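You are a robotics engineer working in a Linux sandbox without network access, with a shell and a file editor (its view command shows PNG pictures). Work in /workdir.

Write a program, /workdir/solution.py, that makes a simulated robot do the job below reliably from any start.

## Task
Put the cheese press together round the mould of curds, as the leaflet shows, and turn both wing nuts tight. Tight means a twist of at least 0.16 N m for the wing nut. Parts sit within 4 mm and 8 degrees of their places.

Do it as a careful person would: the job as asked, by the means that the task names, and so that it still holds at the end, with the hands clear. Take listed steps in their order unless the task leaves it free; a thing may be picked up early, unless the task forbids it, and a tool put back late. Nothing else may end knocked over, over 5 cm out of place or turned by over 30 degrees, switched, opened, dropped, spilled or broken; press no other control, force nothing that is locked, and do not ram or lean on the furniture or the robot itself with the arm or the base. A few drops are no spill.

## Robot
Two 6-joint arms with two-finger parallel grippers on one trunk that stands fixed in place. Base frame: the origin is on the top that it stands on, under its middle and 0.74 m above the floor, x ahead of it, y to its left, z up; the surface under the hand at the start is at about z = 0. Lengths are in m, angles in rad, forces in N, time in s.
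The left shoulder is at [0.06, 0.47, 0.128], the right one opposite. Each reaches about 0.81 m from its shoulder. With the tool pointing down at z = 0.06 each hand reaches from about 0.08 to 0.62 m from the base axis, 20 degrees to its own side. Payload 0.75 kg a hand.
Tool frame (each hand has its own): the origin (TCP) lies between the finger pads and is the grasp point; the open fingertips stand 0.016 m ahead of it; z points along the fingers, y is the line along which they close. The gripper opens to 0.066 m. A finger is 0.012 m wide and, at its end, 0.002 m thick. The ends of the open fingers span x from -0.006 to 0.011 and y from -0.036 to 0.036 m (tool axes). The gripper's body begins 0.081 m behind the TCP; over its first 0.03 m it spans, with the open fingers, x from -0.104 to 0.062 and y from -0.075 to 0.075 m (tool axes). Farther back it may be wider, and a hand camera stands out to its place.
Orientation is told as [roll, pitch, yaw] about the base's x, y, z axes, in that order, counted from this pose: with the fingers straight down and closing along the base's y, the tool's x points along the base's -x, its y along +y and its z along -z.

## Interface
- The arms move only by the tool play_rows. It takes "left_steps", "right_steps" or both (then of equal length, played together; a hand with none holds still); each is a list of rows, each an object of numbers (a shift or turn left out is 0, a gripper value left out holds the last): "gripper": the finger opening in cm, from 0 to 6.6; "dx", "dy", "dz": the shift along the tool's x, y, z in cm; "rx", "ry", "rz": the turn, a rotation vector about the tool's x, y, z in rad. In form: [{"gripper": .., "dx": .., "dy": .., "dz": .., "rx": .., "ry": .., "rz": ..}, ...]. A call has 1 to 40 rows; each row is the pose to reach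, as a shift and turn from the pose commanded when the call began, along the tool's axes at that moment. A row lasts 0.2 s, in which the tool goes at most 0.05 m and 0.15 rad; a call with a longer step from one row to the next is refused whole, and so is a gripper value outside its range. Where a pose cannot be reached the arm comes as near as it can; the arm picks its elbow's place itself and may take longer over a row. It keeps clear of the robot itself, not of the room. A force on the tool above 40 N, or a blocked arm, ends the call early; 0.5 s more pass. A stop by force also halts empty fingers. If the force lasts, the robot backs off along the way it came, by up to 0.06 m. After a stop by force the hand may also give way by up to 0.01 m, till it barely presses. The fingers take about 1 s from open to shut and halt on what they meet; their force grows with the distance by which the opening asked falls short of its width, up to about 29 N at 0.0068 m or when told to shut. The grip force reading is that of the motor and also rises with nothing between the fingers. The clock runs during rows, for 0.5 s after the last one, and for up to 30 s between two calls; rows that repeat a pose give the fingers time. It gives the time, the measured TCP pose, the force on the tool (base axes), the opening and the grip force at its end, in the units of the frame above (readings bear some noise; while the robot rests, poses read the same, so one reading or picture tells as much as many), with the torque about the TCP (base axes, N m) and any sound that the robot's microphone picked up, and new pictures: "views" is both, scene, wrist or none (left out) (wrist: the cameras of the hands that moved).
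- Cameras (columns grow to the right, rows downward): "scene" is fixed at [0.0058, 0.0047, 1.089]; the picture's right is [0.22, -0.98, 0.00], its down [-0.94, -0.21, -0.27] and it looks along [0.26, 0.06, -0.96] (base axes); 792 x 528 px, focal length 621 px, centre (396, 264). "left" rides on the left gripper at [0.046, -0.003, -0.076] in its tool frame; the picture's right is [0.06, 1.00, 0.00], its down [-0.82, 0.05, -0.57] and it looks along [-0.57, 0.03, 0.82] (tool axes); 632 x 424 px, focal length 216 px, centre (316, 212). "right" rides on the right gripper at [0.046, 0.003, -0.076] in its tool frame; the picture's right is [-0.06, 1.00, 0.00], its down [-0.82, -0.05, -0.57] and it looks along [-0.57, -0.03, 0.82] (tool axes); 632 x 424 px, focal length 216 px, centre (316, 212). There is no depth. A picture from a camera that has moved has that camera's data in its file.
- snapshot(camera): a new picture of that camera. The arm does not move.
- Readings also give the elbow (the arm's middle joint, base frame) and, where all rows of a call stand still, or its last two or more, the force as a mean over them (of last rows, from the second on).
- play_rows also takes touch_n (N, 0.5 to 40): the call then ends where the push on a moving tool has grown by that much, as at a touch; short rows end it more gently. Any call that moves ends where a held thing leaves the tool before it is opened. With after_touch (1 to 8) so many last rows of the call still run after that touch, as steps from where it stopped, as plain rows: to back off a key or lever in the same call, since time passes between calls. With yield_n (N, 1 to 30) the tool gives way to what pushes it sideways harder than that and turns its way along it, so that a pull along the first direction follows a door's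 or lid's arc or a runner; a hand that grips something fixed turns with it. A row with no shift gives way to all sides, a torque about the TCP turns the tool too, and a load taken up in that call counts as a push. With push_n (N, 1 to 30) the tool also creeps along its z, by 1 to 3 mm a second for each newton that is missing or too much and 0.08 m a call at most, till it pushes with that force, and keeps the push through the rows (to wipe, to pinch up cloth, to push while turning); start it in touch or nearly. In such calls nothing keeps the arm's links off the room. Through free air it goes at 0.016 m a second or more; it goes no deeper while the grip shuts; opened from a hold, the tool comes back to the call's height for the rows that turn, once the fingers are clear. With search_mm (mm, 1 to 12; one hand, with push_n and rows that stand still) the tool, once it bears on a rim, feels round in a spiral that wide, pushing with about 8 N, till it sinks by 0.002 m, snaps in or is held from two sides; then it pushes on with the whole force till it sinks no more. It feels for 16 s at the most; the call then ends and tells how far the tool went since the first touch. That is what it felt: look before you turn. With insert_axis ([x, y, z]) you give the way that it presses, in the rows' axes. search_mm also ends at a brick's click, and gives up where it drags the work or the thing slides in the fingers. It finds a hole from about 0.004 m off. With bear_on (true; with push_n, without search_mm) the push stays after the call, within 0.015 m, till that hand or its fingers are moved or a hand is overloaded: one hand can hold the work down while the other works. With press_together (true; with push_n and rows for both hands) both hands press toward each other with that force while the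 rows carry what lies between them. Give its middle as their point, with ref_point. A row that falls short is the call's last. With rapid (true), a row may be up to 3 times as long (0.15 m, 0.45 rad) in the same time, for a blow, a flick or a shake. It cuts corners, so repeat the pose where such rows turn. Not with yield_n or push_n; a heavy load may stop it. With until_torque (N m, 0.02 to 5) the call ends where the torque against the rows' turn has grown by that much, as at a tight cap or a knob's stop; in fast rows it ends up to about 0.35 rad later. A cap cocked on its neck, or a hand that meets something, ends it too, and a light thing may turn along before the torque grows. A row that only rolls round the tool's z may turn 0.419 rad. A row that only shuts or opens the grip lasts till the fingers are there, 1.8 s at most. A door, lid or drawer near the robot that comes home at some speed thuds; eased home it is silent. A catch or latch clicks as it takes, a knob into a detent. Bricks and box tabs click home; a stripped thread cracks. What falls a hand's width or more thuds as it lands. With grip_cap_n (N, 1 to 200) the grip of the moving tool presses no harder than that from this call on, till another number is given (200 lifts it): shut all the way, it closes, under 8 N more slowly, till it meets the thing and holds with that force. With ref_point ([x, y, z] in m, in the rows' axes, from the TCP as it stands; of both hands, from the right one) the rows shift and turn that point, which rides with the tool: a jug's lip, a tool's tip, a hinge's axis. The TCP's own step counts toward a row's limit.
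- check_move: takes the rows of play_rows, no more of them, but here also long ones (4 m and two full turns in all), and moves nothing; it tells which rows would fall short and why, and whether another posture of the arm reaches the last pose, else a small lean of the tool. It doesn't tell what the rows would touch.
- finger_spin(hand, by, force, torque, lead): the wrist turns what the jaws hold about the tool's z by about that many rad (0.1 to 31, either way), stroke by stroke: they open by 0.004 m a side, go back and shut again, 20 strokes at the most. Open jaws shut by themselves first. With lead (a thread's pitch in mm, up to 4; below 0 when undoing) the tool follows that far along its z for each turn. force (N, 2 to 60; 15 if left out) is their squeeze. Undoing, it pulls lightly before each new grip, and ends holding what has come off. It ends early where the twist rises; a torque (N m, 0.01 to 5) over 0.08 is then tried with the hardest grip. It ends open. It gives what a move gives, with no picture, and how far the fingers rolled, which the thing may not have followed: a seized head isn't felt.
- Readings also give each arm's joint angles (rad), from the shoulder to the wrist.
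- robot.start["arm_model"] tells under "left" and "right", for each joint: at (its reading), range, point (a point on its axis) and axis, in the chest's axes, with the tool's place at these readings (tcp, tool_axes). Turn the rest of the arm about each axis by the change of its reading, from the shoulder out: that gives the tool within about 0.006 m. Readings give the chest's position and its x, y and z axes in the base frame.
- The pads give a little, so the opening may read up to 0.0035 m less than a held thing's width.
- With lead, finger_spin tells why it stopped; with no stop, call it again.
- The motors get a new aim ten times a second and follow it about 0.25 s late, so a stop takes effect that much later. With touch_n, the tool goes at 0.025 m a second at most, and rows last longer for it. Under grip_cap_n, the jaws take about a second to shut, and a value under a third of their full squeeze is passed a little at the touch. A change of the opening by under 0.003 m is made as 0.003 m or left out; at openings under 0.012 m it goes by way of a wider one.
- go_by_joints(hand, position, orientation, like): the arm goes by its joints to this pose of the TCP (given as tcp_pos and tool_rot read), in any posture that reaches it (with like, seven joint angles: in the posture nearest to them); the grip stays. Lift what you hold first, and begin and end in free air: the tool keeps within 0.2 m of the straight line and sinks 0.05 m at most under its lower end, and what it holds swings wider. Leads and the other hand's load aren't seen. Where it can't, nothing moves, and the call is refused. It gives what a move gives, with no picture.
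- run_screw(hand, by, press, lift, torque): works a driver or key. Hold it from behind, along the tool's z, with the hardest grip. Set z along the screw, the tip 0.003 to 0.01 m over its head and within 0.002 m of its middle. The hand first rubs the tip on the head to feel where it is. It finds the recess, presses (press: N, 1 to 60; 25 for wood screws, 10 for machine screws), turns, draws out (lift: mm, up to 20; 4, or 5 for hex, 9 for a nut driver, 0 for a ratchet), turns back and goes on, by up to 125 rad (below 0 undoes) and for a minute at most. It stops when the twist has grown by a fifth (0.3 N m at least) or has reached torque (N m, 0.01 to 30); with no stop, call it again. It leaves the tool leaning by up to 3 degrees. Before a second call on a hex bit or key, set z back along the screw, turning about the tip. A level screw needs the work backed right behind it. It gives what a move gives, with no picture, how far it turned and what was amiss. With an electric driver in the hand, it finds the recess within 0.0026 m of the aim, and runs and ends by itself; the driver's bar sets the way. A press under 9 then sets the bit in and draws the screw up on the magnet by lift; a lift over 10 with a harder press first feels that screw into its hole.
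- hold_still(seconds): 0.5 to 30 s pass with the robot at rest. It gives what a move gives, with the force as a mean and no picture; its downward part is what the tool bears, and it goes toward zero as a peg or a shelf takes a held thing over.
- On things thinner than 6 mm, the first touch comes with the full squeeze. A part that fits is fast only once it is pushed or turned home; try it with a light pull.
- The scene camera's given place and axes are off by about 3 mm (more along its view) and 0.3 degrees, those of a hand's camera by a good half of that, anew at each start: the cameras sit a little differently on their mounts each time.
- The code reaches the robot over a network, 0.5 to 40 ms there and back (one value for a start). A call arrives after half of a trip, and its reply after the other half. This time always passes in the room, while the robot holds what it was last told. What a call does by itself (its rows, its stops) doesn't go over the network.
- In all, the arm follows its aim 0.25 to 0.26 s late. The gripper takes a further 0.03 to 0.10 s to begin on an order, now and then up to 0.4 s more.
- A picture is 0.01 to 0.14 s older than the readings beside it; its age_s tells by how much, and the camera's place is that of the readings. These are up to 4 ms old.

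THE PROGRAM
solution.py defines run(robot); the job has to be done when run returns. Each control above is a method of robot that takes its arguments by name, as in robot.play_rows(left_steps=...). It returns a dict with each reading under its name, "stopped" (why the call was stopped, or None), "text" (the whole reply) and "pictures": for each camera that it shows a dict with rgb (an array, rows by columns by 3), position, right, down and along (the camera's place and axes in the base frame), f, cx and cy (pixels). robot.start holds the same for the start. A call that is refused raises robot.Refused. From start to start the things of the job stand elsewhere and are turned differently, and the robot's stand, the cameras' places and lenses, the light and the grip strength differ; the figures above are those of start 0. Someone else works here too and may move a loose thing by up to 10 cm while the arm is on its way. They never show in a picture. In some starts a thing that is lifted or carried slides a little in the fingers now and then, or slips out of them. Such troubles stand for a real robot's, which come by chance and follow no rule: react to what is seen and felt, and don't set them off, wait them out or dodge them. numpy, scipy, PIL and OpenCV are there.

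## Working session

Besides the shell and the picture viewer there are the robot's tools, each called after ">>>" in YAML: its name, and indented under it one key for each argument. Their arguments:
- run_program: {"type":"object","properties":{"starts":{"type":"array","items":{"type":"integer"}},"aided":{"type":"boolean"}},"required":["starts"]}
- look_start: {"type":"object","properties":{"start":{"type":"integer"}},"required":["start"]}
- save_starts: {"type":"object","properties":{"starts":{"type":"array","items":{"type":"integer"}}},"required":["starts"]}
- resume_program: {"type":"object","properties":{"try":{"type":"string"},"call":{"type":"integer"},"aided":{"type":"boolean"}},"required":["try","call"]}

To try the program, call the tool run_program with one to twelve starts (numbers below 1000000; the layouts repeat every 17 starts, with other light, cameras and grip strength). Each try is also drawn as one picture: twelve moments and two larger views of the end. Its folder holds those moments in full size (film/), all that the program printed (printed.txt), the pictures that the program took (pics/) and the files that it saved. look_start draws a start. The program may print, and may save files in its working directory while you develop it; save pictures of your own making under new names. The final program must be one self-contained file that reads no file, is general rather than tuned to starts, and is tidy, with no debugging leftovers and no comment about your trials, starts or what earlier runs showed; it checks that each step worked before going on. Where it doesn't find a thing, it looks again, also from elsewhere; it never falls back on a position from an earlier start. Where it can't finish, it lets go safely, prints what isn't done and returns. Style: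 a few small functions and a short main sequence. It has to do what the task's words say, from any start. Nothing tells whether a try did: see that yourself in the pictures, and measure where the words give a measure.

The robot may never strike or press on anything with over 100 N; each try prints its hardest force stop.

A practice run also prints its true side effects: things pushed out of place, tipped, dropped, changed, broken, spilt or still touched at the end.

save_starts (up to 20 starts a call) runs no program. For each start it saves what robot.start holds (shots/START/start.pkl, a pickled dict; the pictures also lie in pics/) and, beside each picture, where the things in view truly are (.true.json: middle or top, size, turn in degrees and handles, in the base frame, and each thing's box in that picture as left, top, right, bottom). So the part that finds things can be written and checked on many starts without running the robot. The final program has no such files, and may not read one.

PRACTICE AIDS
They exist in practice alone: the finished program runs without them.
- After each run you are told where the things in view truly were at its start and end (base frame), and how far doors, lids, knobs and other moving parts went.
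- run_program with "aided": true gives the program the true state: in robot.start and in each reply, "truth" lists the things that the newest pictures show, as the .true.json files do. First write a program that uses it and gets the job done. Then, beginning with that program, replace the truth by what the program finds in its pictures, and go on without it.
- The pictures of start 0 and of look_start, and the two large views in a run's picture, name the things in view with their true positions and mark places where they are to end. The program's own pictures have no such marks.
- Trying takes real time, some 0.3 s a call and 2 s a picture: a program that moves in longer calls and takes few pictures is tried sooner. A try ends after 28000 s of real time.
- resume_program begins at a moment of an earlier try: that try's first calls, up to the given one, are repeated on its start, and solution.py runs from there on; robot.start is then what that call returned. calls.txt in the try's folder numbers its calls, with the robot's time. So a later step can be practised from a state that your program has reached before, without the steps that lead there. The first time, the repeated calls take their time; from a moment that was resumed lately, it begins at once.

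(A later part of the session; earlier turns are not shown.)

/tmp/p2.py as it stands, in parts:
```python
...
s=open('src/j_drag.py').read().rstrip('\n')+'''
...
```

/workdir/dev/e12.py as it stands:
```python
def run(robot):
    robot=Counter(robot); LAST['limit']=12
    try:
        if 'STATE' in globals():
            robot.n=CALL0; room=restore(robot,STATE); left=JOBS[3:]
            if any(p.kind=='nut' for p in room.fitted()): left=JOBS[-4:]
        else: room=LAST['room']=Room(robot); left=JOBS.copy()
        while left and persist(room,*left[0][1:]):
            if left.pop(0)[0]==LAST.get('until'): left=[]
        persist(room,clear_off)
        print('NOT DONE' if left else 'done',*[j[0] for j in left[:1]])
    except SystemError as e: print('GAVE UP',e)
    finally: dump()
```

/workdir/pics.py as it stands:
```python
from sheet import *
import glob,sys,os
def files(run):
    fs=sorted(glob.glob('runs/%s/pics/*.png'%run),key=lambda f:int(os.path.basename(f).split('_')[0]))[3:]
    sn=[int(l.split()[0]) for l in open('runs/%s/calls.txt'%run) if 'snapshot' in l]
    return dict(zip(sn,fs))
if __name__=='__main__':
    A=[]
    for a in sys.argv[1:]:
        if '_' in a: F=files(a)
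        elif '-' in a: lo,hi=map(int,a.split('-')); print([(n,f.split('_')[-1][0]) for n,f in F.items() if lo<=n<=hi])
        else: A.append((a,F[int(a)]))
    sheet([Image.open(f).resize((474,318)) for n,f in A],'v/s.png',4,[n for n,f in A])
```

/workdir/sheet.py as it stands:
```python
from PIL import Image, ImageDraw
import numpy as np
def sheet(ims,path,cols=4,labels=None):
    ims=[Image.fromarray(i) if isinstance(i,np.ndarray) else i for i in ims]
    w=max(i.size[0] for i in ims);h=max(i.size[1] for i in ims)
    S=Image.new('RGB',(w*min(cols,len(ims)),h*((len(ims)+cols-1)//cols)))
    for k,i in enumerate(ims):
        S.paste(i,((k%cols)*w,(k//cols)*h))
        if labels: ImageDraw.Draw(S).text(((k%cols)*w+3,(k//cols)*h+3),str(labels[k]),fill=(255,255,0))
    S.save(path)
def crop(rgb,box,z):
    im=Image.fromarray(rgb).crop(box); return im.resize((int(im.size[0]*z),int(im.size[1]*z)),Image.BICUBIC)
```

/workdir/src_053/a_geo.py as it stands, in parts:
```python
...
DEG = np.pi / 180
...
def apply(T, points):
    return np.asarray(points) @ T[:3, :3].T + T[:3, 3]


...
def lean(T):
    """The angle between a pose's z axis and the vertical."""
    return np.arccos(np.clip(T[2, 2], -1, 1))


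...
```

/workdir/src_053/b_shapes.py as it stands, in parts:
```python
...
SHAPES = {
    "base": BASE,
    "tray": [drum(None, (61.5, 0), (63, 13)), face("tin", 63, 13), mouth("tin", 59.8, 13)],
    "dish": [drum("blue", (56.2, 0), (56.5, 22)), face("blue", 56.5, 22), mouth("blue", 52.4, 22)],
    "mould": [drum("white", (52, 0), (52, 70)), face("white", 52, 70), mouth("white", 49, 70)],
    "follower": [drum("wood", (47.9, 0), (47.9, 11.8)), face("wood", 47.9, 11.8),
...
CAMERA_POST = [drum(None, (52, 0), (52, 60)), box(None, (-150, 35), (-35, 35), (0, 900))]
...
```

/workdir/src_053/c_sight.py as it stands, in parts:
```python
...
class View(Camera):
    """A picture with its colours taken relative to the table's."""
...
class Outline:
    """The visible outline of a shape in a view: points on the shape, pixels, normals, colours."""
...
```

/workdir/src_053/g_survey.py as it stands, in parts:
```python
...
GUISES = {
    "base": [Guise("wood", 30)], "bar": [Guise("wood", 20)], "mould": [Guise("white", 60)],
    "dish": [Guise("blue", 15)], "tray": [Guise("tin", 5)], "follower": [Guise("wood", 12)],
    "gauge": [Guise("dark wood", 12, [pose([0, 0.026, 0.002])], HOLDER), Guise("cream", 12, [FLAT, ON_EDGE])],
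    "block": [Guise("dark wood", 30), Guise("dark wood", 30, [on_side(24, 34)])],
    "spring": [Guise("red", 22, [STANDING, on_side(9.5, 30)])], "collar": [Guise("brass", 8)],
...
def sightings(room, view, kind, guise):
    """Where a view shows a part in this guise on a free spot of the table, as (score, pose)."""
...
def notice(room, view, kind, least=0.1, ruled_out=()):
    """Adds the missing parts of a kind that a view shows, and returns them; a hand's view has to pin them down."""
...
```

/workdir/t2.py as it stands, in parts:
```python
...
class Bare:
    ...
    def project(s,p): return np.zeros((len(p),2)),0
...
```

View /workdir/v/s.png

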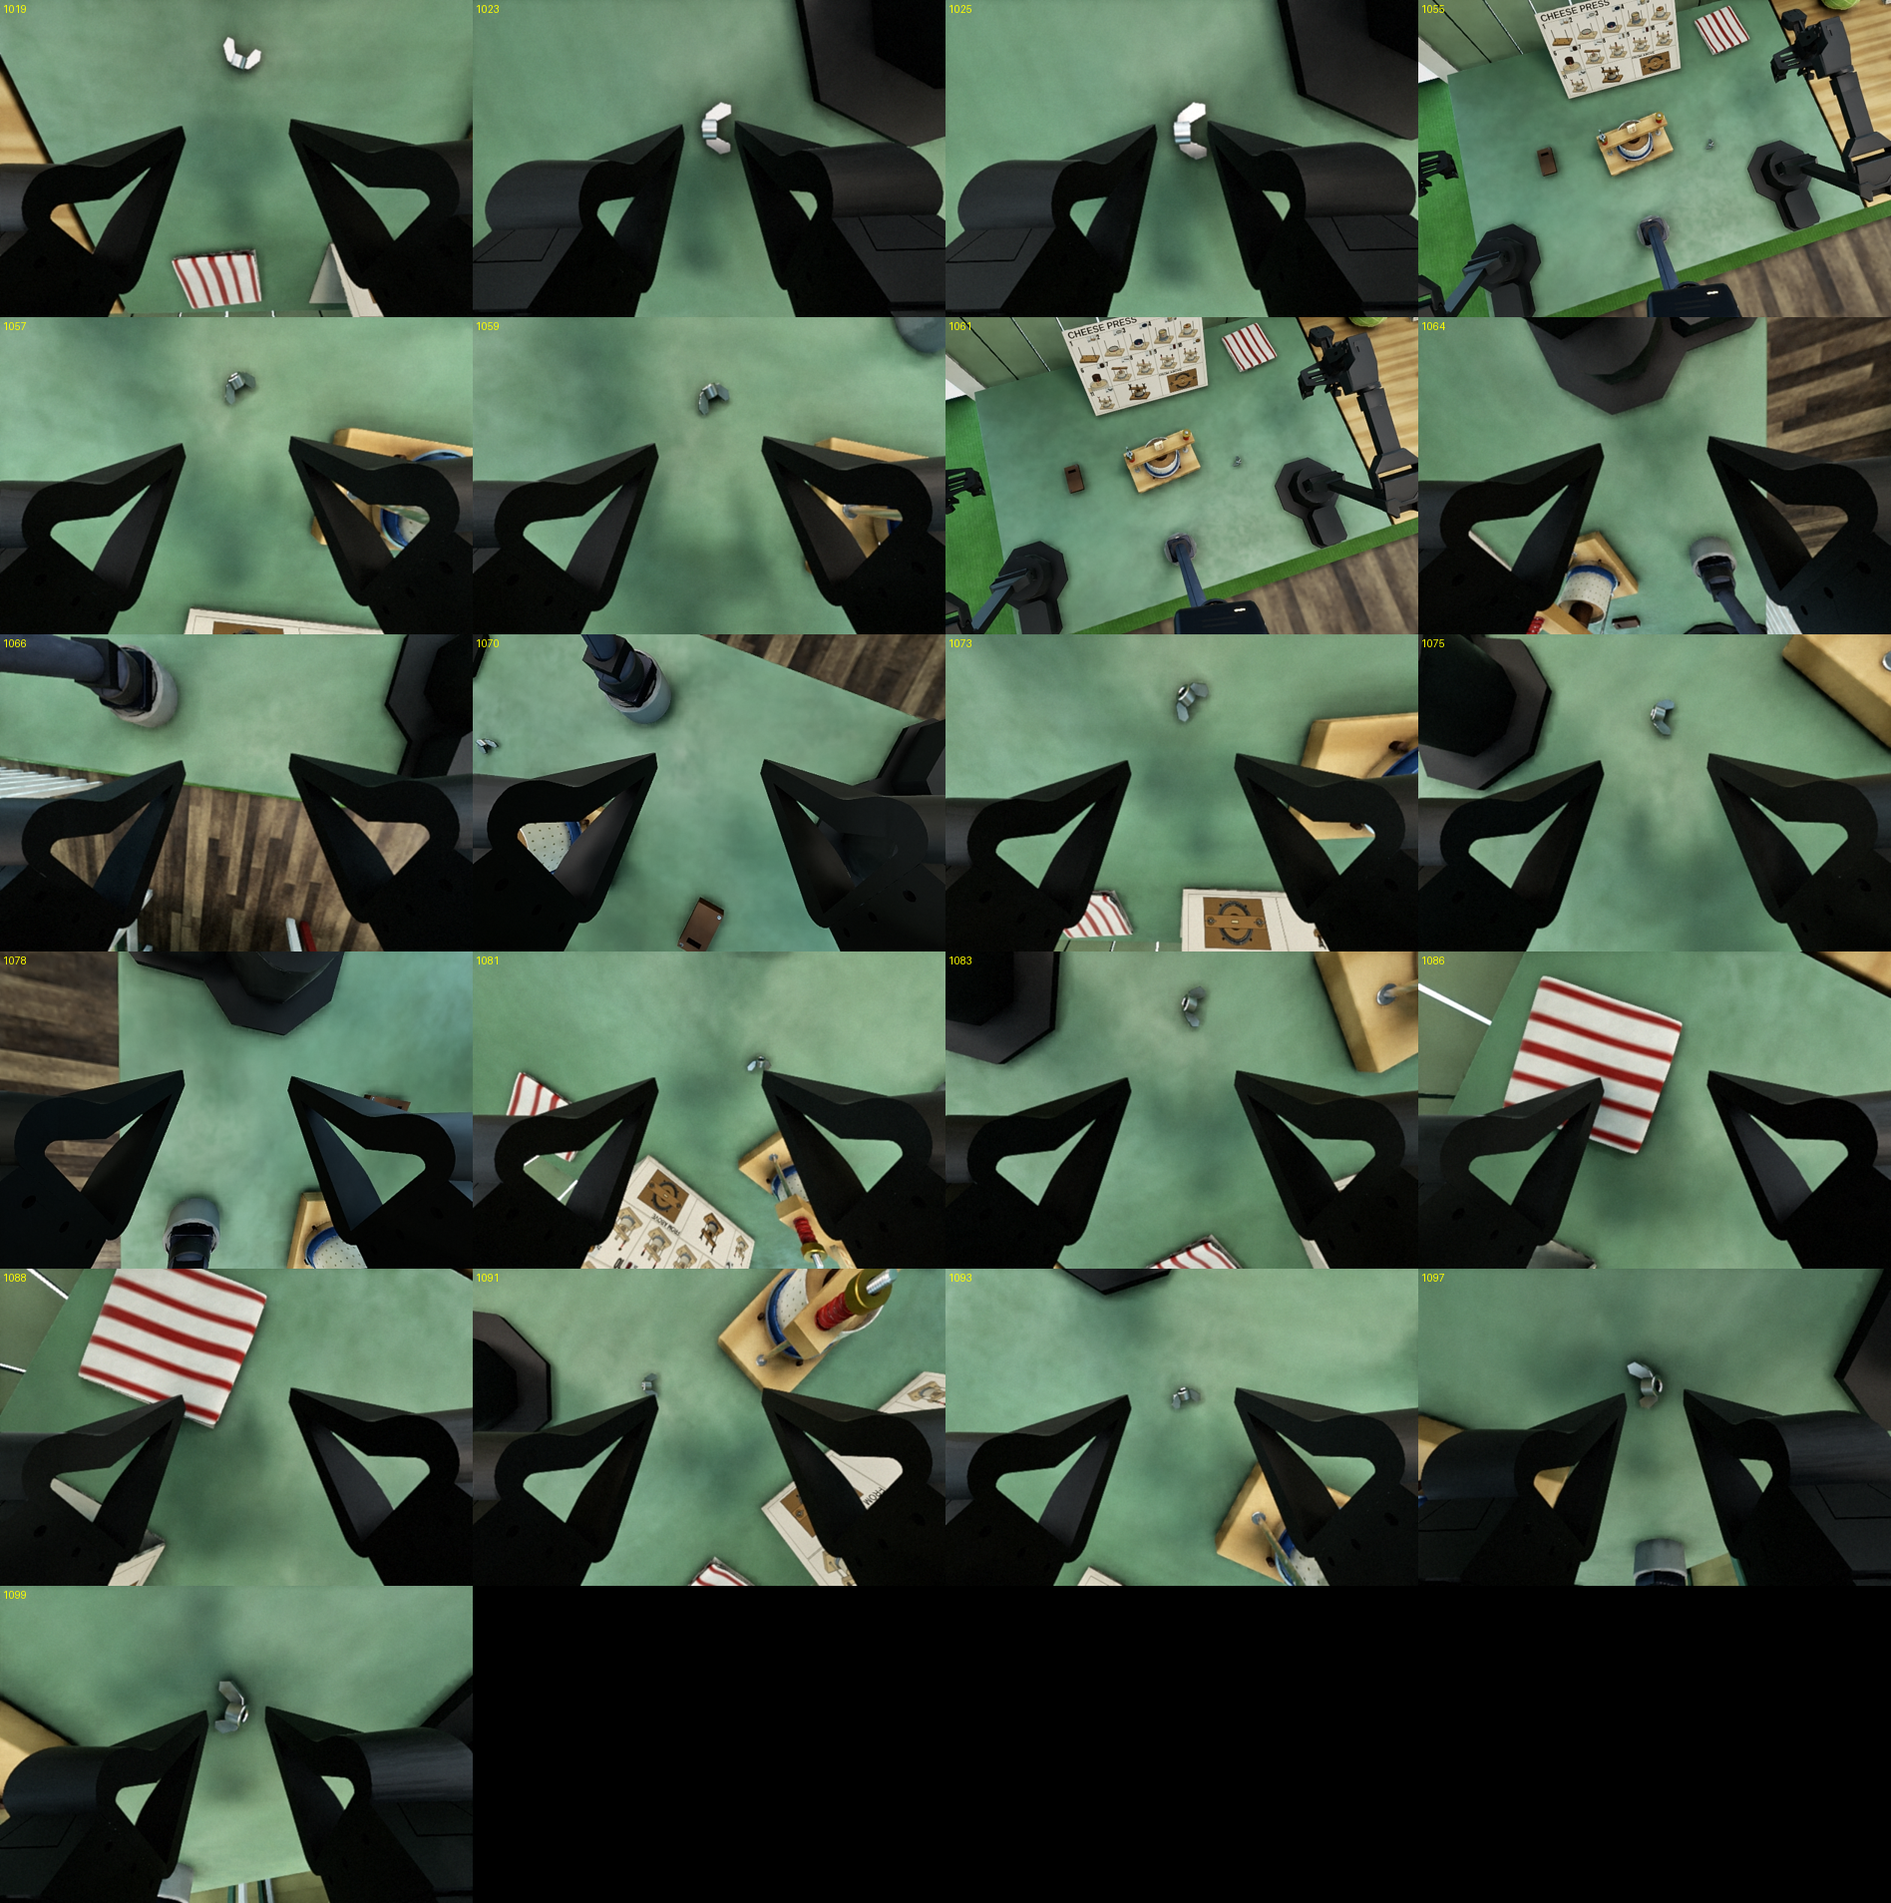

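```bash
cd /workdir && cat src/c_sight.py; grep -n -B2 -A12 '"nut"' src/b_shapes.py | head -70; cat t2.py | head -30; cat runs/053_start70/pics/1108_right.json; python pics.py 053_start76 940-1060
```

```text
# ---------------------------------------------------------------- pictures

def sample(image, pixels):
    pixels = pixels.astype(np.float32)
    return cv2.remap(image, pixels[..., 0], pixels[..., 1], cv2.INTER_LINEAR, borderMode=cv2.BORDER_REPLICATE)


def camera_pose(picture):
    axes = np.array([picture["right"], picture["down"], picture["along"]], float).T
    return pose(picture["position"], turn(cv2.Rodrigues(axes)[0]))


class Camera:
    """The lens of a picture at pose T, and the things in front of it, posed relative to it."""

    def __init__(self, picture, T, front=()):
        self.T, self.front = T, [(shape, inv(T) @ P) for shape, P in front]
        self.f, self.centre = picture["f"], np.array([picture["cx"], picture["cy"]]) - 0.5
        self.size = np.array(np.shape(picture["rgb"])[1::-1])

    def project(self, points):
        local = apply(inv(self.T), points)
        depth = local[..., 2]
        return self.centre + self.f * local[..., :2] / np.maximum(depth, 1e-4)[..., None], depth

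    def rays(self, pixels):
        """Directions through pixels, scaled to a depth of one."""
        flat = (np.asarray(pixels) - self.centre) / self.f
        return np.concatenate([flat, np.ones_like(flat[..., :1])], -1) @ self.T[:3, :3].T

    def shows(self, pixels, border=4):
        return ((pixels > border) & (pixels < self.size - 1 - border)).all(-1)

    def hiders(self, others):
        return [(shape, self.T @ P) for shape, P in self.front] + list(others)

    def cast(self, pixels, things):
        """The depth and colour of the first solid that each pixel's ray meets."""
        rays = self.rays(pixels)
        depth, colour = np.full(len(rays), np.inf), np.full(len(rays), "table", object)
        for shape, T in things:
            eye, local = apply(inv(T), self.T[:3, 3]), rays @ T[:3, :3]
            for solid in shape:
                if solid.flat:
                    continue
                slope = local @ solid.planes[:, :3].T + 1e-12
                t = -(solid.planes[:, :3] @ eye + solid.planes[:, 3]) / slope
                enter, leave = np.where(slope < 0, t, 0).max(1), np.where(slope > 0, t, 9).min(1)
                hit = (enter < leave) & (enter < depth)
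                depth[hit], colour[hit] = enter[hit], solid.colour
        return depth, colour


class View(Camera):
    """A picture with its colours taken relative to the table's."""

    def __init__(self, picture, T=None, front=(), table=None):
        super().__init__(picture, camera_pose(picture) if T is None else T, front)
        self.image = np.asarray(picture["rgb"], np.float32)
        smooth = cv2.GaussianBlur(self.image, (0, 0), 0.7)
        red, green, blue = cv2.split(np.log(smooth + 8))
        a, b, self.light = red - green, blue - green, smooth.max(2)
        if table is None:
            greenish = (a < -0.12) & (abs(b + 0.2) < 0.25) & (abs(self.light - 150) < 85)
            table = np.median(a[greenish]), np.median(b[greenish])
        self.table, self.a, self.b = table, a - table[0], b - table[1]
        self.maps = {}

    def likeness(self, colour):
        """For each pixel, from 0 to 1, how well it matches a colour."""
        if colour not in self.maps:
            if colour is None:
                like = 0 * self.light
            elif colour == "black":
                like = np.clip((70 - self.light) / 25, 0, 1)
            else:
                a, b, wide_a, wide_b = COLOURS[colour]
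                like = np.exp(-0.5 * (((self.a - a) / wide_a) ** 2 + ((self.b - b) / wide_b) ** 2) ** 2)
                like *= np.clip((self.light - 18) / 20, 0, 1)
            self.maps[colour] = like.astype(np.float32)
        return self.maps[colour]


class Outline:
    """The visible outline of a shape in a view: points on the shape, pixels, normals, colours."""

    def __init__(self, view, shape, T, others=(), spacing=3.0):
        pieces = [self.trace(view, solid, T, spacing) for solid in shape]
        pieces = [piece for piece in pieces if piece] or [(np.zeros((0, 3)), np.zeros((0, 2)), [], [])]
        points, normals, colours, flats = (np.concatenate(column) for column in zip(*pieces))
        pixels, depth = view.project(apply(T, points))
        seen = view.shows(pixels)
        behind, beyond = view.cast(pixels + normals, [(shape, T)])
        seen &= (behind > depth - 2.5 * MM) & ((beyond != colours) | (behind > depth + 4 * MM) | (flats != 0))
        for offset in (-2, 3):
            seen &= view.cast(pixels + offset * normals, view.hiders(others))[0] > depth - 3 * MM
        self.points, self.pixels = points[seen], pixels[seen]
        self.colours = colours[seen]
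        self.normals = normals[seen] * np.where(flats[seen] == HOLE, -1, 1)[:, None]

    @staticmethod
    def trace(view, solid, T, spacing):
        pixels, depth = view.project(apply(T, solid.corners))
        if depth.min() < 0.012:
            return None
        order = cv2.convexHull(pixels.astype(np.float32), returnPoints=False).ravel()
        order = np.r_[order, order[0]]
        sides = np.diff(pixels[order], axis=0)
        lengths = norm(sides, axis=1) + 1e-9
        n = int(np.clip(lengths.sum() / spacing, 6, 160))
        at = np.interp((np.arange(n) + 0.5) / n * lengths.sum(), np.r_[0, lengths.cumsum()], np.arange(len(order)))
        k, share = at.astype(int), at % 1
        a, b = order[k], order[k + 1]
        share = (share * depth[a] / (share * depth[a] + (1 - share) * depth[b]))[:, None]
        normals = sides[k][:, ::-1] * [1, -1] / lengths[k, None]
        points = solid.corners[a] * (1 - share) + solid.corners[b] * share
        return points, normals, np.full(n, solid.colour, object), np.full(n, solid.flat)

    def along(self, view, pixels):
        """How well pixels (one row for each outline point) match that point's colour."""
        like = np.zeros(pixels.shape[:2], np.float32)
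        for colour in set(self.colours):
            rows = self.colours == colour
            like[rows] = sample(view.likeness(colour), pixels[rows])
        return like

    def scan(self, view, reach):
        """Steps along each normal, the picture's slope there and, at its peaks, how much each looks like the edge."""
        steps = np.arange(-reach - 2.5, reach + 2.6, 0.5)
        line = self.pixels[:, None] + steps[:, None] * self.normals[:, None]
        side = self.normals[:, None, ::-1] * [1, -1]
        profile = sum(sample(view.image, line + k * side) for k in (-1, 0, 1)) / 3
        slope = norm(gaussian_filter1d(profile, 1.2, axis=1, order=1), axis=2)
        like = self.along(view, line)
        inside, outside = np.roll(like, 4, 1), np.roll(like, -4, 1)
        trust = np.clip(0.2 + 0.2 * inside + inside - outside, 0.02, 1)
        shiny = np.isin(self.colours, [None, "steel"])
        trust[shiny] = 0.4 + 0.3 * trust[shiny] * (self.colours[shiny] == "steel")[:, None]
        trust *= np.clip(slope / 6, 0, 1)
        peak = (slope >= np.roll(slope, 1, 1)) & (slope > np.roll(slope, -1, 1)) & (abs(steps) <= reach)
        return steps, slope, peak * trust

    def edges(self, view, reach):
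        """How far along each normal the picture's edge lies, and how much to trust it."""
        steps, slope, trust = self.scan(view, reach)
        best = (trust * slope ** 0.5 * np.exp(-0.5 * (steps / reach) ** 2)).argmax(1).clip(1, len(steps) - 2)
        rows = np.arange(len(best))
        before, at, after = (slope[rows, best + k] for k in (-1, 0, 1))
        fine = np.clip(0.5 * (before - after) / np.minimum(before - 2 * at + after, -1e-6), -1, 1)
        return steps[best] + fine / 2, trust[rows, best]

    def linearise(self, view, T):
        """How far the outline has shifted along its normals, and how that changes with the shape's and the camera's pose."""
        points = apply(T, self.points)
        pixels, depth = view.project(points)
        flat = (pixels - view.centre) / view.f
        pull = np.c_[self.normals, -(self.normals * flat).sum(1)] * (view.f / depth)[:, None] @ view.T[:3, :3].T
        slopes = np.c_[pull, np.cross(points - T[:3, 3], pull), -pull, np.cross(pull, points - view.T[:3, 3])]
        return ((pixels - self.pixels) * self.normals).sum(1), slopes


class Fit:
    """A shape at a pose that may be off by spread (three shifts, three turns).

    Once refined, count is how many points of its outline were in view, support the share of them
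    that lay on edges, weakest that share among the points that fix it in its weakest level direction,
    and information what the pictures alone say about the pose.
    """

    def __init__(self, shape, T, spread):
        self.shape, self.T, self.spread = shape, T, spread
        self.count, self.support, self.weakest, self.information = 0, 0.0, 0.0, np.zeros((6, 6))


def refine(views, fits, others=(), reaches=(2.5, 2, 1.5), shake=(1e-6,) * 6):
    """Moves the fits, and the cameras within shake, till all outlines lie on the pictures' edges."""
    items = [*fits, *views]
    guesses = [item.T for item in items]
    prior = np.diag(1 / np.concatenate([fit.spread for fit in fits] + [shake] * len(views)) ** 2)
    slot = dict(zip(items, np.arange(len(prior)).reshape(-1, 6)))
    for reach in reaches:
        outlines = [(fit, view, Outline(view, fit.shape, fit.T, [*others, *((f.shape, f.T) for f in fits if f is not fit)]))
                    for fit in fits for view in views]
        outlines = [(fit, view, line, *line.edges(view, reach)) for fit, view, line in outlines if len(line.points) > 3]
        for _ in range(4):
            information, pull, hits = 0 * prior, np.zeros(len(prior)), {fit: [] for fit in fits}
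            for fit, view, line, offsets, trust in outlines:
                shift, slopes = line.linearise(view, fit.T)
                miss, both = offsets - shift, np.r_[slot[fit], slot[view]]
                weight = trust / (1 + (miss / max(0.5, reach / 4)) ** 2) / 0.4 ** 2
                # A whole outline may show a little too wide or too narrow; that tells nothing of its distance.
                weighted = (slopes - weight @ slopes / (weight.sum() + 1 / 0.4 ** 2)) * weight[:, None]
                information[np.ix_(both, both)] += weighted.T @ slopes
                pull[both] += weighted.T @ miss
                hits[fit].append(np.c_[(abs(miss) < 1) * np.clip(trust / 0.35, 0, 1), slopes[:, :2]])
            pull += prior @ np.concatenate([change(item.T, guess) for item, guess in zip(items, guesses)])
            for item, step in zip(items, np.linalg.solve(information + prior, pull).reshape(-1, 6)):
                item.T = moved(item.T, step[:3], step[3:])
    for fit in fits:
        hit, level = np.split(np.vstack(hits[fit] or [np.zeros((0, 3))]), [1], axis=1)
        level = abs(level / (norm(level, axis=1, keepdims=True) + 1e-9) @ ring(1, 0)[:12, :2].T) ** 4
        fit.count, fit.support = len(hit), hit.sum() / max(len(hit), 6)
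        fit.weakest = ((hit * level).sum(0) / np.maximum(level.sum(0), 1)).min()
        fit.information = information[np.ix_(slot[fit], slot[fit])]
    return fits[0]


def best_shift(view, shape, T, reach, others=()):
    """The shift in the picture, up to reach pixels, that lays the outline best on its colours."""
    outline = Outline(view, shape, T, others, spacing=5)
    if len(outline.points) < 6:
        return np.zeros(2)
    steps = np.linspace(-reach, reach, 2 * min(int(reach), 22) + 1)
    shifts = np.array(list(itertools.product(steps, steps)))
    band = 1.5 + steps[1] - steps[0]
    inside, outside = (outline.along(view, (outline.pixels + k * outline.normals)[:, None] + shifts)
                       for k in (-band, band))
    return shifts[((inside - outside).mean(0) - 0.03 * (norm(shifts, axis=1) / reach) ** 2).argmax()]


def search(views, fit, others=(), reach=9):
    """Moves a fit to where, among many poses within its spread, most of its outline meets edges."""
    lines = [(view, Outline(view, fit.shape, fit.T, others)) for view in views]
    lines = [(view, line) for view, line in lines if len(line.points) > 3]
    if not lines:
        return
    peaks = np.vstack([line.scan(view, reach)[2] for view, line in lines]) ** 0.5
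    slopes = np.vstack([line.linearise(view, fit.T)[1][:, :6] for view, line in lines]) * fit.spread
    steps, rows = np.arange(peaks.shape[1]), np.arange(len(peaks))
    random, best = np.random.default_rng(0), np.zeros((1, 6))
    for blur in (4, 2.8, 2, 1.6, 1.3, 1, 0.8, 0.7, 0.6):
        worth = (peaks[:, None] * np.exp(-0.5 * ((steps[:, None] - steps) / 2 / min(blur, 1.6)) ** 2).astype(np.float32)).max(2)
        scatter = np.linalg.cholesky(inv(np.eye(6) + 3 * slopes.T @ slopes / len(rows) / blur ** 2))
        tried = np.vstack([best, best[random.integers(len(best), size=1200)] + random.normal(size=(1200, 6)) @ scatter.T])
        at = np.clip(np.rint(2 * tried @ slopes.T + steps.mean()), 0, steps[-1]).astype(int)
        best = tried[np.argsort(0.002 * (tried ** 2).sum(1) - worth[rows, at].mean(1))[:int(40 * blur)]]
    fit.T = moved(fit.T, *np.split(best[0] * fit.spread, 2))


def locate(view, shape, T, spread, reach, others=(), slide=False):
    """Fits a shape whose place in the picture may be off by up to reach pixels; with slide it keeps its height."""
    while reach > 8:
        pixel, depth = view.project(T[:3, 3])
        eye, ray = view.T[:3, 3], view.rays(pixel + best_shift(view, shape, T, reach, others))
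        T = pose(eye + ray * ((T[2, 3] - eye[2]) / ray[2] if slide else depth), T[:3, :3])
        reach /= 4
    fit = Fit(shape, T, spread)
    search([view], fit, others)
    return refine([view], [fit], others)


95-    "spring": [drum("red", (9.45, 0), (9.45, 30)), mouth("red", 4.85, 30)],
96-    "collar": [drum(None, (12.25, 0), (12.25, 7.8)), face("brass", 12.25, 7.8), mouth("brass", 4.65, 7.8)],
97:    "nut": [drum("steel", (7.7, 0), (7.7, 10.8)), face(None, 7.7, 10.8), mouth(None, 3.7, 10.4), wing(1), wing(-1)],
98-}
99-STACK = ("tray", "dish", "mould", "follower", "block")
100-ROUND = (*STACK, "spring", "collar")
101-FRAME = ("base", "bar", "gauge", "spring", "collar")
102-HOLDER = [box("dark wood", (-23, 23), (-69, 17), (-2, 11))]
103-ARM_FOOT = [drum(None, (r, 0), (r, z)) for r, z in ((112, 30), (100, 90), (70, 200))]
104-CAMERA_POST = [drum(None, (52, 0), (52, 60)), box(None, (-150, 35), (-35, 35), (0, 900))]
105-LEAFLET = [box(None, (z / 2 - 30, 195), (-212, 212), (0, z)) for z in (60, 110, 160, 210, 268)]
from solution import *
import solution
from lay import things
import sys
from multiprocessing import Pool
solution.Arm.accepts=lambda *a: True
class Fake:
    def __init__(s,start): s.start=start
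def room_of(s):
    room=Room(Fake(pickle.load(open(f'shots/{s}/start.pkl','rb')))); tr=things(s)+things(s+17)
    for t in tr:
        if t['name'] in NAMES and not any(p.kind==NAMES[t['name']] and norm(p.T[:2,3]-t['centre'][:2])<.03 for p in room.parts):
            T=truth_pose(t); n=NAMES[t['name']]
            if n=='nut': T=T@LYING
            room.parts.append(Part(n,T))
            if n=='gauge': room.fixed.append((HOLDER,T))
    add_leaflet(room,dict(truth=[t for t in tr if t['name']=='leaflet'][:1]))
    room.base=[p for p in room.parts if p.kind=='base'][0]; room.base.seat=np.eye(4); room.home=room.base.T
    for a in room.arms: a.q=a.solve(a.posed(PARKED))
    return room
class Bare:
    def likeness(s,c): return np.ones((10,10),np.float32)
    def project(s,p): return np.zeros((len(p),2)),0
def job(s):
    room=room_of(s); out=[]; t0=time.time(); room.scene=Bare()
    solution.find=lambda room,kind: room.loose(kind); solution.look_round=lambda r:0; solution.checkpoint=lambda *a:0
    solution.note_plan=lambda part,c,d: out.append('%s:%s%.0f>%.0f/%.0f%s'%(part.kind[:3],c.arm.side[0],c.arm.stance(c.start)[5]/DEG,c.arm.stance(c.end)[5]/DEG,c.cost,'' if d else 'RELAY'))
    def pick(room,part,c): c.arm.h=part
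    def insert(room,c,step): c.arm.h.seat=step.seat; room.move_base(room.base.T)
    def set_down(room,arm,T): arm.h.T=T
{"position": [0.2854, -0.2817, 0.2007], "right": [-0.3355, 0.9387, 0.0798], "down": [0.9264, 0.3133, 0.2091], "along": [0.1713, 0.1441, -0.9747], "f": 216.4, "cx": 316.0, "cy": 212.0, "age_s": 0.019}[(951, 's'), (953, 'r'), (957, 'r'), (959, 'r'), (982, 's'), (983, 's'), (985, 'r'), (988, 's'), (989, 's'), (991, 'r'), (993, 'r'), (1001, 'r'), (1003, 'r'), (1026, 's'), (1027, 's'), (1029, 'r'), (1031, 'r'), (1033, 's'), (1035, 'r'), (1037, 'r'), (1039, 's'), (1042, 'r'), (1044, 'r'), (1046, 'r'), (1048, 'r'), (1051, 'r'), (1053, 'r'), (1056, 'l'), (1058, 'l')]Traceback (most recent call last):
  File "/workdir/pics.py", line 13, in <module>
    sheet([Image.open(f).resize((474,318)) for n,f in A],'v/s.png',4,[n for n,f in A])
    ~~~~~^^^^^^^^^^^^^^^^^^^^^^^^^^^^^^^^^^^^^^^^^^^^^^^^^^^^^^^^^^^^^^^^^^^^^^^^^^^^^
  File "/workdir/sheet.py", line 5, in sheet
    w=max(i.size[0] for i in ims);h=max(i.size[1] for i in ims)
ValueError: max() iterable argument is empty
```

```bash
cd /workdir && python pics.py 053_start76 951 953 957 959 982 985 991 993 1001 1003 1026 1029 1031 1035 1037 1042 1044 1046 1048 1051 1053 1056 1058 1060-1250
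```

```text
[(1061, 'r'), (1063, 'r'), (1068, 'r'), (1070, 'r'), (1106, 's'), (1108, 'r'), (1112, 'r'), (1114, 'r'), (1128, 'r'), (1133, 'r'), (1136, 'l'), (1138, 'l'), (1164, 's'), (1167, 'r'), (1170, 'l'), (1175, 's'), (1176, 's'), (1178, 'r'), (1189, 'r'), (1207, 'r'), (1231, 'r')]
```

View /workdir/v/s.png

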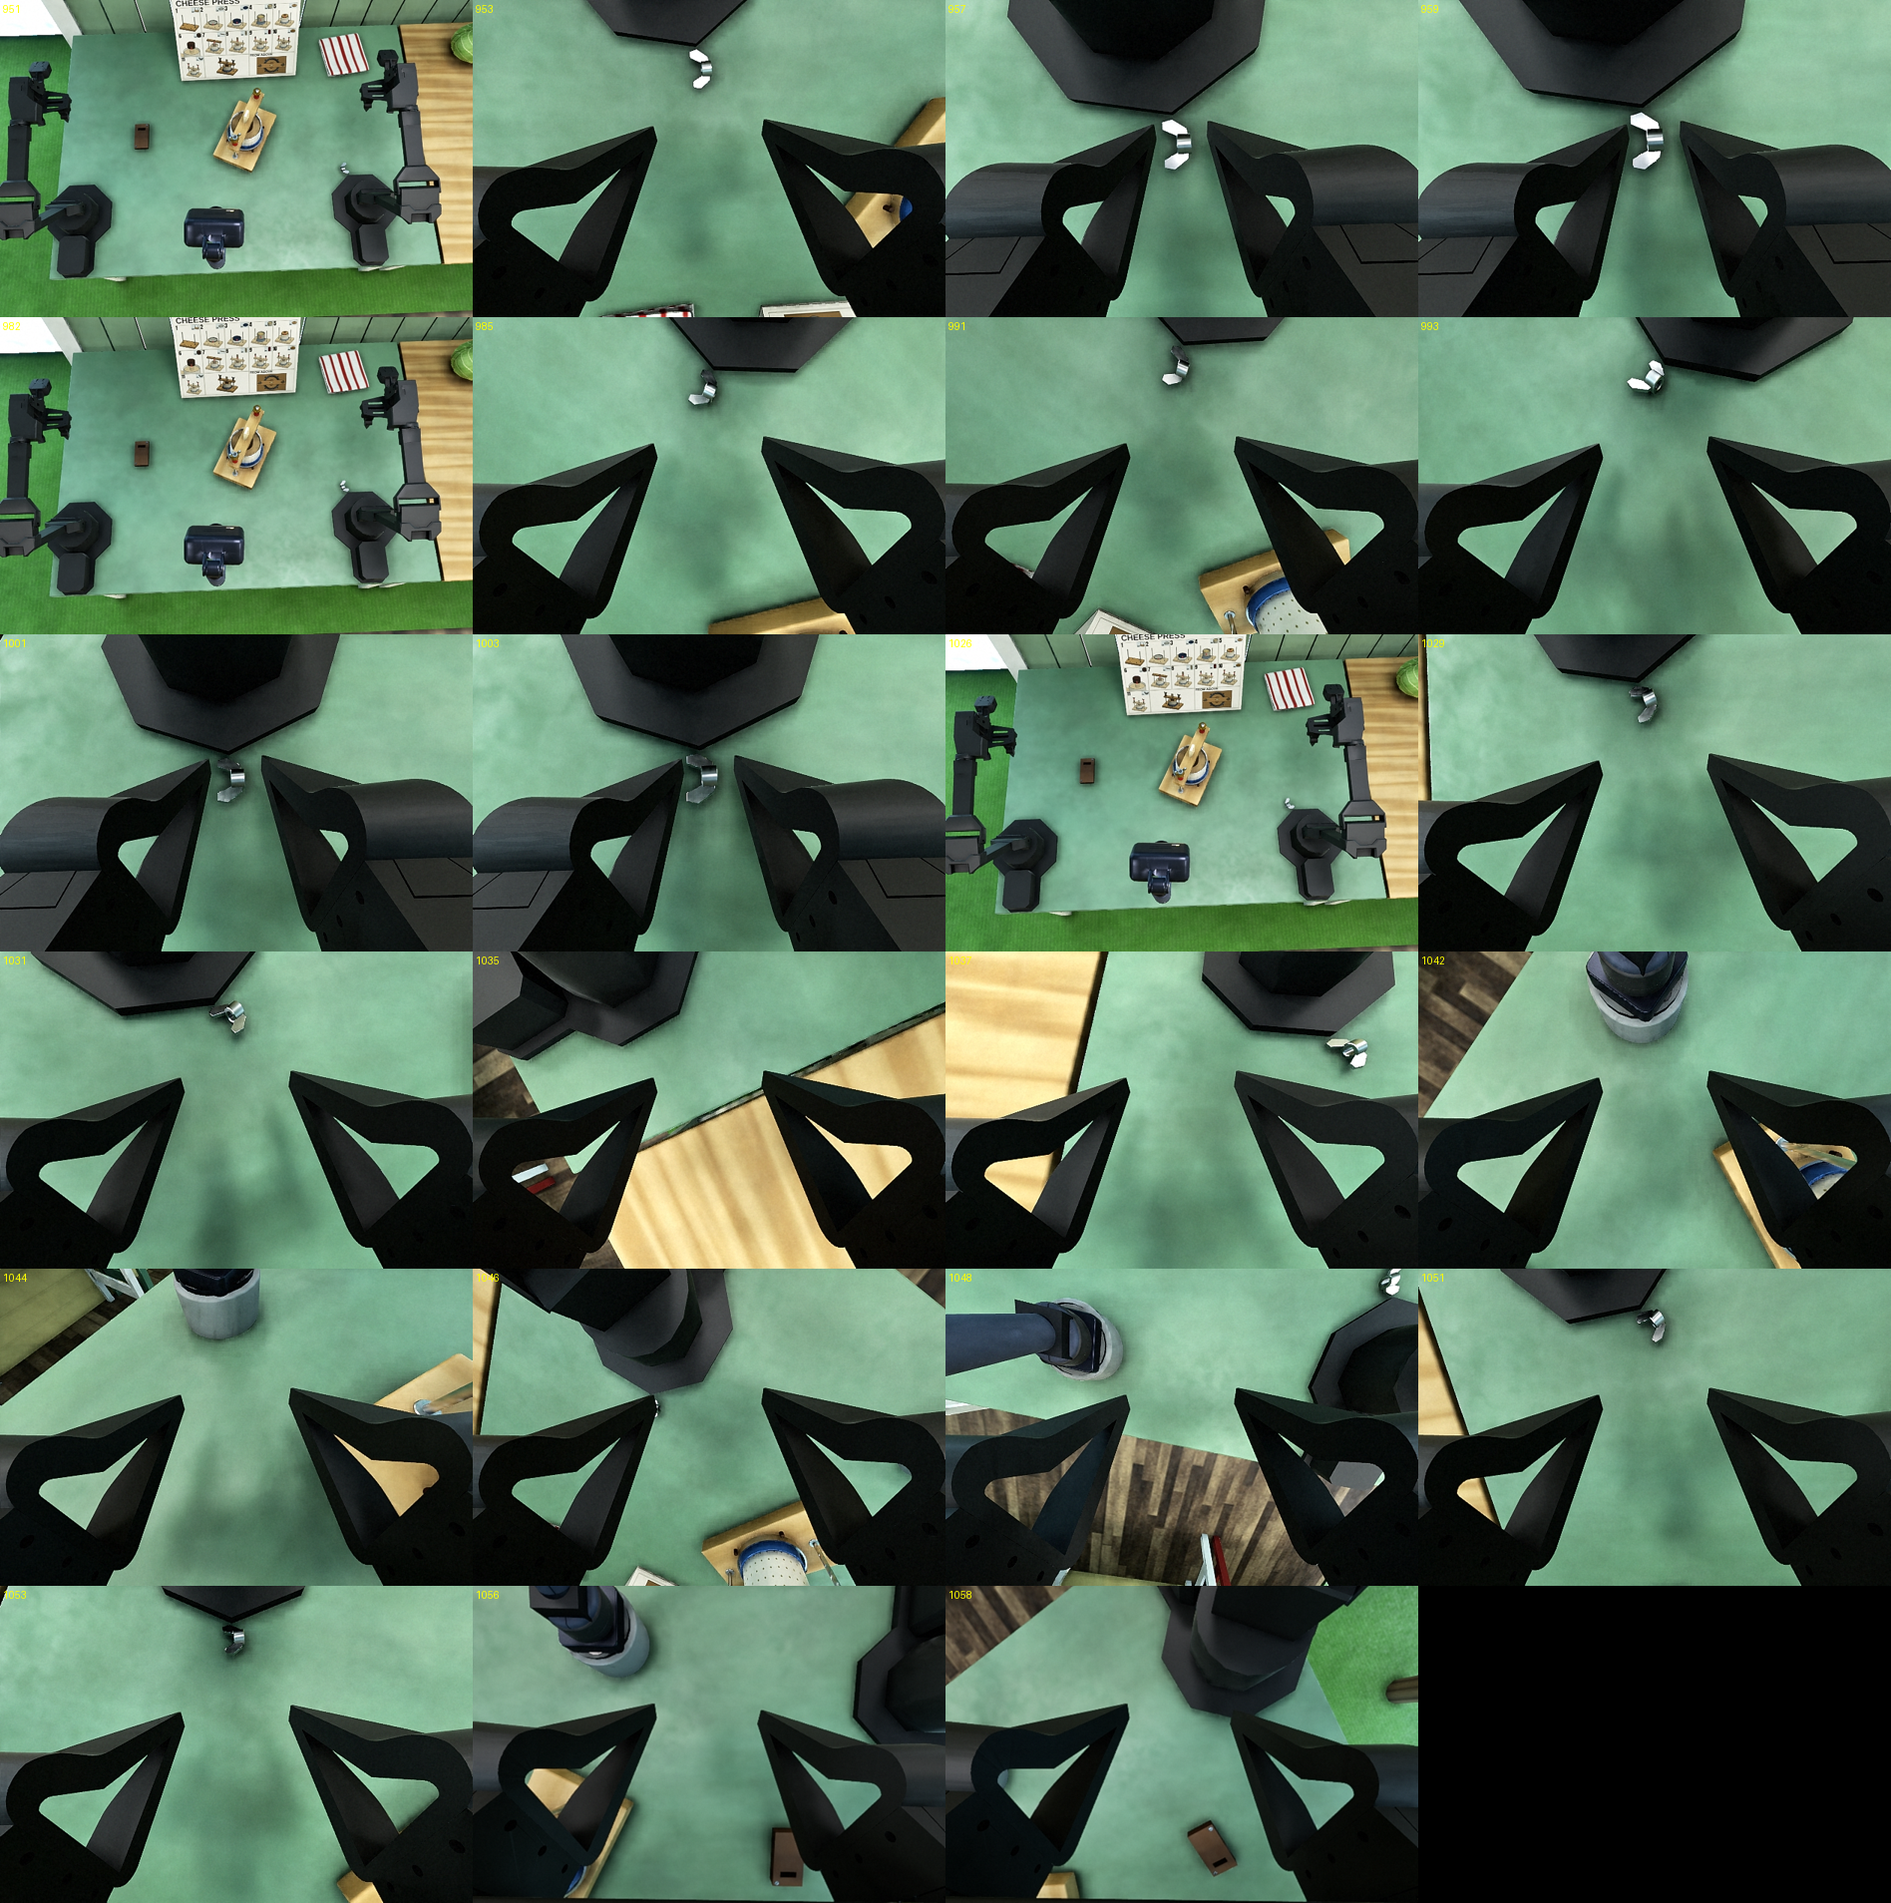

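```bash
cd /workdir && ./build.sh dev/common.py dev/e12.py && cat show.py | head -40; sed -n 1,60p src/b_shapes.py; cat > t46.py <<'E'
from t2 import *
from pics import files
import json
from PIL import Image
from sheet import sheet
def load(f):
    d=json.load(open(f[:-4]+'.json')); d['rgb']=np.array(Image.open(f).convert('RGB')); return d
class R:
    fixed=[(CAMERA_POST,np.eye(4))]; handled='nut'; scene=None
    def __init__(s): s.parts=[]
    def things(s,*k): return [(p.shape,p.T) for p in s.parts if p not in k]
    def loose(s,k): return list(s.parts)
CASES=[('053_start70',n,'T') for n in (1057,1059,1073,1075,1083,1093,1097,1099)]+[('053_start70',n,'L') for n in (1019,1820)]+[('053_start76',n,'L') for n in (953,985,991,993,1029,1031,1037,1051,1053,1061,1063)]
def job(c):
    run,n,want=c; F=files(run); f=F[n]; side=f.split('_')[-1][:-4]
    import glob
    first=sorted(glob.glob(f'runs/{run}/pics/*_{side}.png'),key=lambda f:int(f.split('/')[-1].split('_')[0]))[0]
    v=View(load(f),table=View(load(first)).table); room=LAST['room']=R(); solution.note_seen=lambda *a:0; solution.note=lambda *a,**k:0
    t0=time.time(); S=sorted((s for g in GUISES['nut'] for s in sightings(room,v,'nut',g)),key=lambda s:-s[0]); dt=time.time()-t0
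    new=notice(room,v,'nut',0.3); T=new[0].T if new else S[0][1]
    c=v.project(apply(T,[0,0,.011]))[0].round().astype(int); k=4; r=36
    im=np.array(Image.open(f).convert('RGB').crop((c[0]-r,c[1]-r,c[0]+r,c[1]+r)).resize((2*r*k,)*2,Image.LANCZOS))
    for p in Outline(v,SHAPES['nut'],T,spacing=1.5).pixels: cv2.circle(im,tuple(int(x) for x in (p+.5-c+r)*k),1,(255,0,0) if new else (255,255,0),-1)
    return '%s %d want %s got %s | '%(run,n,want,'%.0f'%(lean(T)/DEG) if new else '-')+' '.join('%.2f@%.0f'%(s,lean(T)/DEG) for s,T in S[:6])+' %.1fs'%dt,Image.fromarray(im),'%d %s'%(n,'%.0f'%(lean(T)/DEG))
if __name__=='__main__':
    out=Pool(2).map(job,CASES)
    for o in out: print(o[0])
    sheet([o[1] for o in out],'v/s.png',6,[o[2] for o in out])
E
python t46.py
```

```text
from dbg import *
import sys
def view_of(e):
    v=View(dict(f=e['f'],cx=e['centre'][0]+.5,cy=e['centre'][1]+.5,rgb=cv2.imdecode(e['image'],1)),e['camera'],table=e['table'])
    v.front=[([Solid(c/MM,col,h) for c,col,h in sh],T) for sh,T in e['front']]
    return v
def load(run): return pickle.load(open(sorted(glob.glob(f'runs/{run}/log.pkl') or glob.glob(f'runs/{run}*/log.pkl'))[0],'rb'))
def draw(v,things,others,z=1,box=None):
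    box=box or (0,0,*v.size); im=np.array(crop(v.image.astype(np.uint8),box,z))
    for i,(s,T) in enumerate(things):
        col=(255,0,255) if i==len(things)-1 else [(255,255,0),(0,255,255),(255,128,0)][i%3]
        for u in Outline(v,s,T,others+things[:i]+things[i+1:]).pixels:
            x,y=np.round((u+.5-box[:2])*z-.5).astype(int); cv2.circle(im,(int(x),int(y)),1 if z>1.5 else 0,col,-1)
    return im
def grid(ims,cols,name='v/s.png'):
    h=max(i.shape[0] for i in ims); w=max(i.shape[1] for i in ims)
    ims=[cv2.copyMakeBorder(i,0,h-i.shape[0],0,w-i.shape[1],cv2.BORDER_CONSTANT) for i in ims]
    while len(ims)%cols: ims.append(0*ims[0])
    cv2.imwrite(name,np.vstack([np.hstack(ims[i:i+cols]) for i in range(0,len(ims),cols)])[...,::-1])
if __name__=='__main__':
    # show.py run cols 12 13z80 ...   (zN: crop of N px half-size round the last fit)
    L=load(sys.argv[1]); ims=[]
    for a in sys.argv[3:]:
        i,_,half=a.partition('z'); i,_,only=i.partition('.'); e=L[int(i)]
        for j,ve in enumerate(e['views']):
            if only and str(j) not in only: continue
            v=view_of(ve); things=[(SHAPES[k],T) for k,G,T in e['fits']]; oth=[(SHAPES[k],T) for k,T in e['others']]
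            if half:
                h=int(half); c=v.project(apply(things[-1][1],np.vstack([s.corners for s in things[-1][0]]).mean(0)))[0].clip(h,v.size-h).astype(int)
                im=draw(v,things,oth,210/h,(c[0]-h,c[1]-h,c[0]+h,c[1]+h))
            else: im=draw(v,things,oth)
            cv2.putText(im,'%s.%d %s'%(i,j,e['fits'][-1][0]),(4,16),0,.55,(255,255,0),2); ims.append(im)
    grid(ims,int(sys.argv[2]))
# ---------------------------------------------------------------- the parts (lengths in mm)

# Colours as log(red / green) and log(blue / green) relative to the table, with their spreads.
COLOURS = {
    "table": (0.0, 0.0, 0.09, 0.08), "wood": (0.42, -0.18, 0.13, 0.16),
    "dark wood": (0.56, -0.14, 0.17, 0.22), "tin": (0.12, 0.22, 0.16, 0.10),
    "blue": (-0.35, 0.65, 0.45, 0.35), "white": (0.27, 0.10, 0.11, 0.13),
    "cream": (0.31, -0.02, 0.10, 0.13), "red": (1.40, 0.08, 0.55, 0.30),
    "brass": (0.36, -0.75, 0.20, 0.42), "steel": (0.20, 0.20, 0.16, 0.12),
}


FACE, HOLE = 1, -1


class Solid:
    """A convex piece of a part.  A flat one, a FACE or a HOLE, shows its outline but hides nothing."""

    def __init__(self, corners, colour=None, flat=0):
        self.corners = np.array(corners, float) * MM
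        self.colour, self.flat = colour, flat
        if not flat:
            self.planes = np.unique(ConvexHull(self.corners).equations.round(7), axis=0)


def ring(radius, z, at=(0, 0)):
    a = np.linspace(0, 2 * np.pi, 48 if radius > 20 else 24, endpoint=False)
    return np.c_[at[0] + radius * np.cos(a), at[1] + radius * np.sin(a), z + 0 * a]


def drum(colour, *levels, at=(0, 0)):
    """A round solid through the given (radius, height) levels."""
    return Solid(np.vstack([ring(r, z, at) for r, z in levels]), colour)


def box(colour, xs, ys, zs, flat=0):
    return Solid(list(itertools.product(xs, ys, zs)), colour, flat)


def mouth(colour, radius, z, at=(0, 0)):
    return Solid(ring(radius, z, at), colour, HOLE)


def face(colour, radius, z):
    return Solid(ring(radius, z), colour, FACE)


def finger(side, back, gap=0.0):
    """The last part of one finger, from its tip to that far behind the tool's origin."""
    corners = [(PAD_X + x * (8.1 - 0.235 * z + 0.0016 * z * z), side * (gap / 2 + y), z)
               for x in (-1, 1) for z in (16, 2, -back) for y in (max(0, 2 - z) / 10, 8.3 - 0.42 * z)]
    return Solid(corners, "black")


def wing(side):
    corners = [(7, 2.4), (11.6, 2.4), (20.1, 14), (18.5, 22), (12.6, 22), (7, 11)]
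    return Solid([(side * x, y, z) for x, z in corners for y in (-1.5, 1.5)], "steel")


def skin(shape, spacing):
053_start70 1057 want T got - | 0.23@0 0.22@0 0.21@0 0.18@0 0.18@0 0.18@0 7.1s
053_start70 1059 want T got - | 0.25@90 0.20@90 0.19@90 0.19@90 0.17@90 0.17@90 7.8s
053_start70 1073 want T got - | 0.25@90 0.21@90 0.20@90 0.18@90 0.18@90 0.17@0 4.3s
053_start70 1075 want T got - | 0.23@0 0.23@90 0.22@90 0.21@0 0.20@0 0.19@0 8.3s
053_start70 1083 want T got - | 0.27@90 0.24@90 0.20@90 0.17@0 0.17@90 0.16@90 5.7s
053_start70 1093 want T got 119 | 0.36@90 0.36@0 0.31@90 0.26@90 0.22@90 0.19@90 4.8s
053_start70 1097 want T got - | 0.16@0 0.15@0 0.14@0 0.14@0 0.14@0 0.11@0 9.1s
053_start70 1099 want T got - | 0.18@90 0.15@90 0.14@90 0.13@0 0.13@90 0.13@0 8.3s
053_start70 1019 want L got 90 | 0.70@90 0.70@90 0.66@90 0.66@90 0.20@90 0.16@0 6.4s
053_start70 1820 want L got - | 0.26@90 0.23@90 0.15@90 0.14@90 0.13@0 0.13@0 8.6s
053_start76 953 want L got 90 | 0.68@90 0.62@90 0.62@90 0.60@90 0.30@0 0.30@90 7.3s
053_start76 985 want L got 0 | 0.32@0 0.30@0 0.25@0 0.24@0 0.20@0 0.19@0 9.5s
053_start76 991 want L got 90 | 0.35@90 0.30@90 0.26@90 0.24@0 0.23@0 0.23@0 7.5s
053_start76 993 want L got - | 0.27@90 0.20@0 0.19@90 0.19@0 0.14@90 0.12@0 12.9s
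053_start76 1029 want L got - | 0.29@0 0.26@0 0.25@0 0.25@0 0.24@0 0.20@0 9.8s
053_start76 1031 want L got - | 0.21@90 0.20@0 0.17@0 0.16@0 0.16@0 0.16@0 11.5s
053_start76 1037 want L got 90 | 0.30@90 0.28@90 0.26@90 0.21@90 0.17@0 0.16@90 11.7s
053_start76 1051 want L got - | 0.25@0 0.22@0 0.21@0 0.20@0 0.19@0 0.19@0 9.3s
053_start76 1053 want L got - | 0.25@0 0.24@0 0.24@0 0.22@0 0.22@0 0.22@0 8.9s
053_start76 1061 want L got 0 | 0.35@0 0.34@90 0.34@90 0.33@0 0.33@0 0.33@0 4.1s
053_start76 1063 want L got - | 0.29@90 0.29@90 0.26@0 0.22@90 0.22@90 0.21@90 4.8s
```

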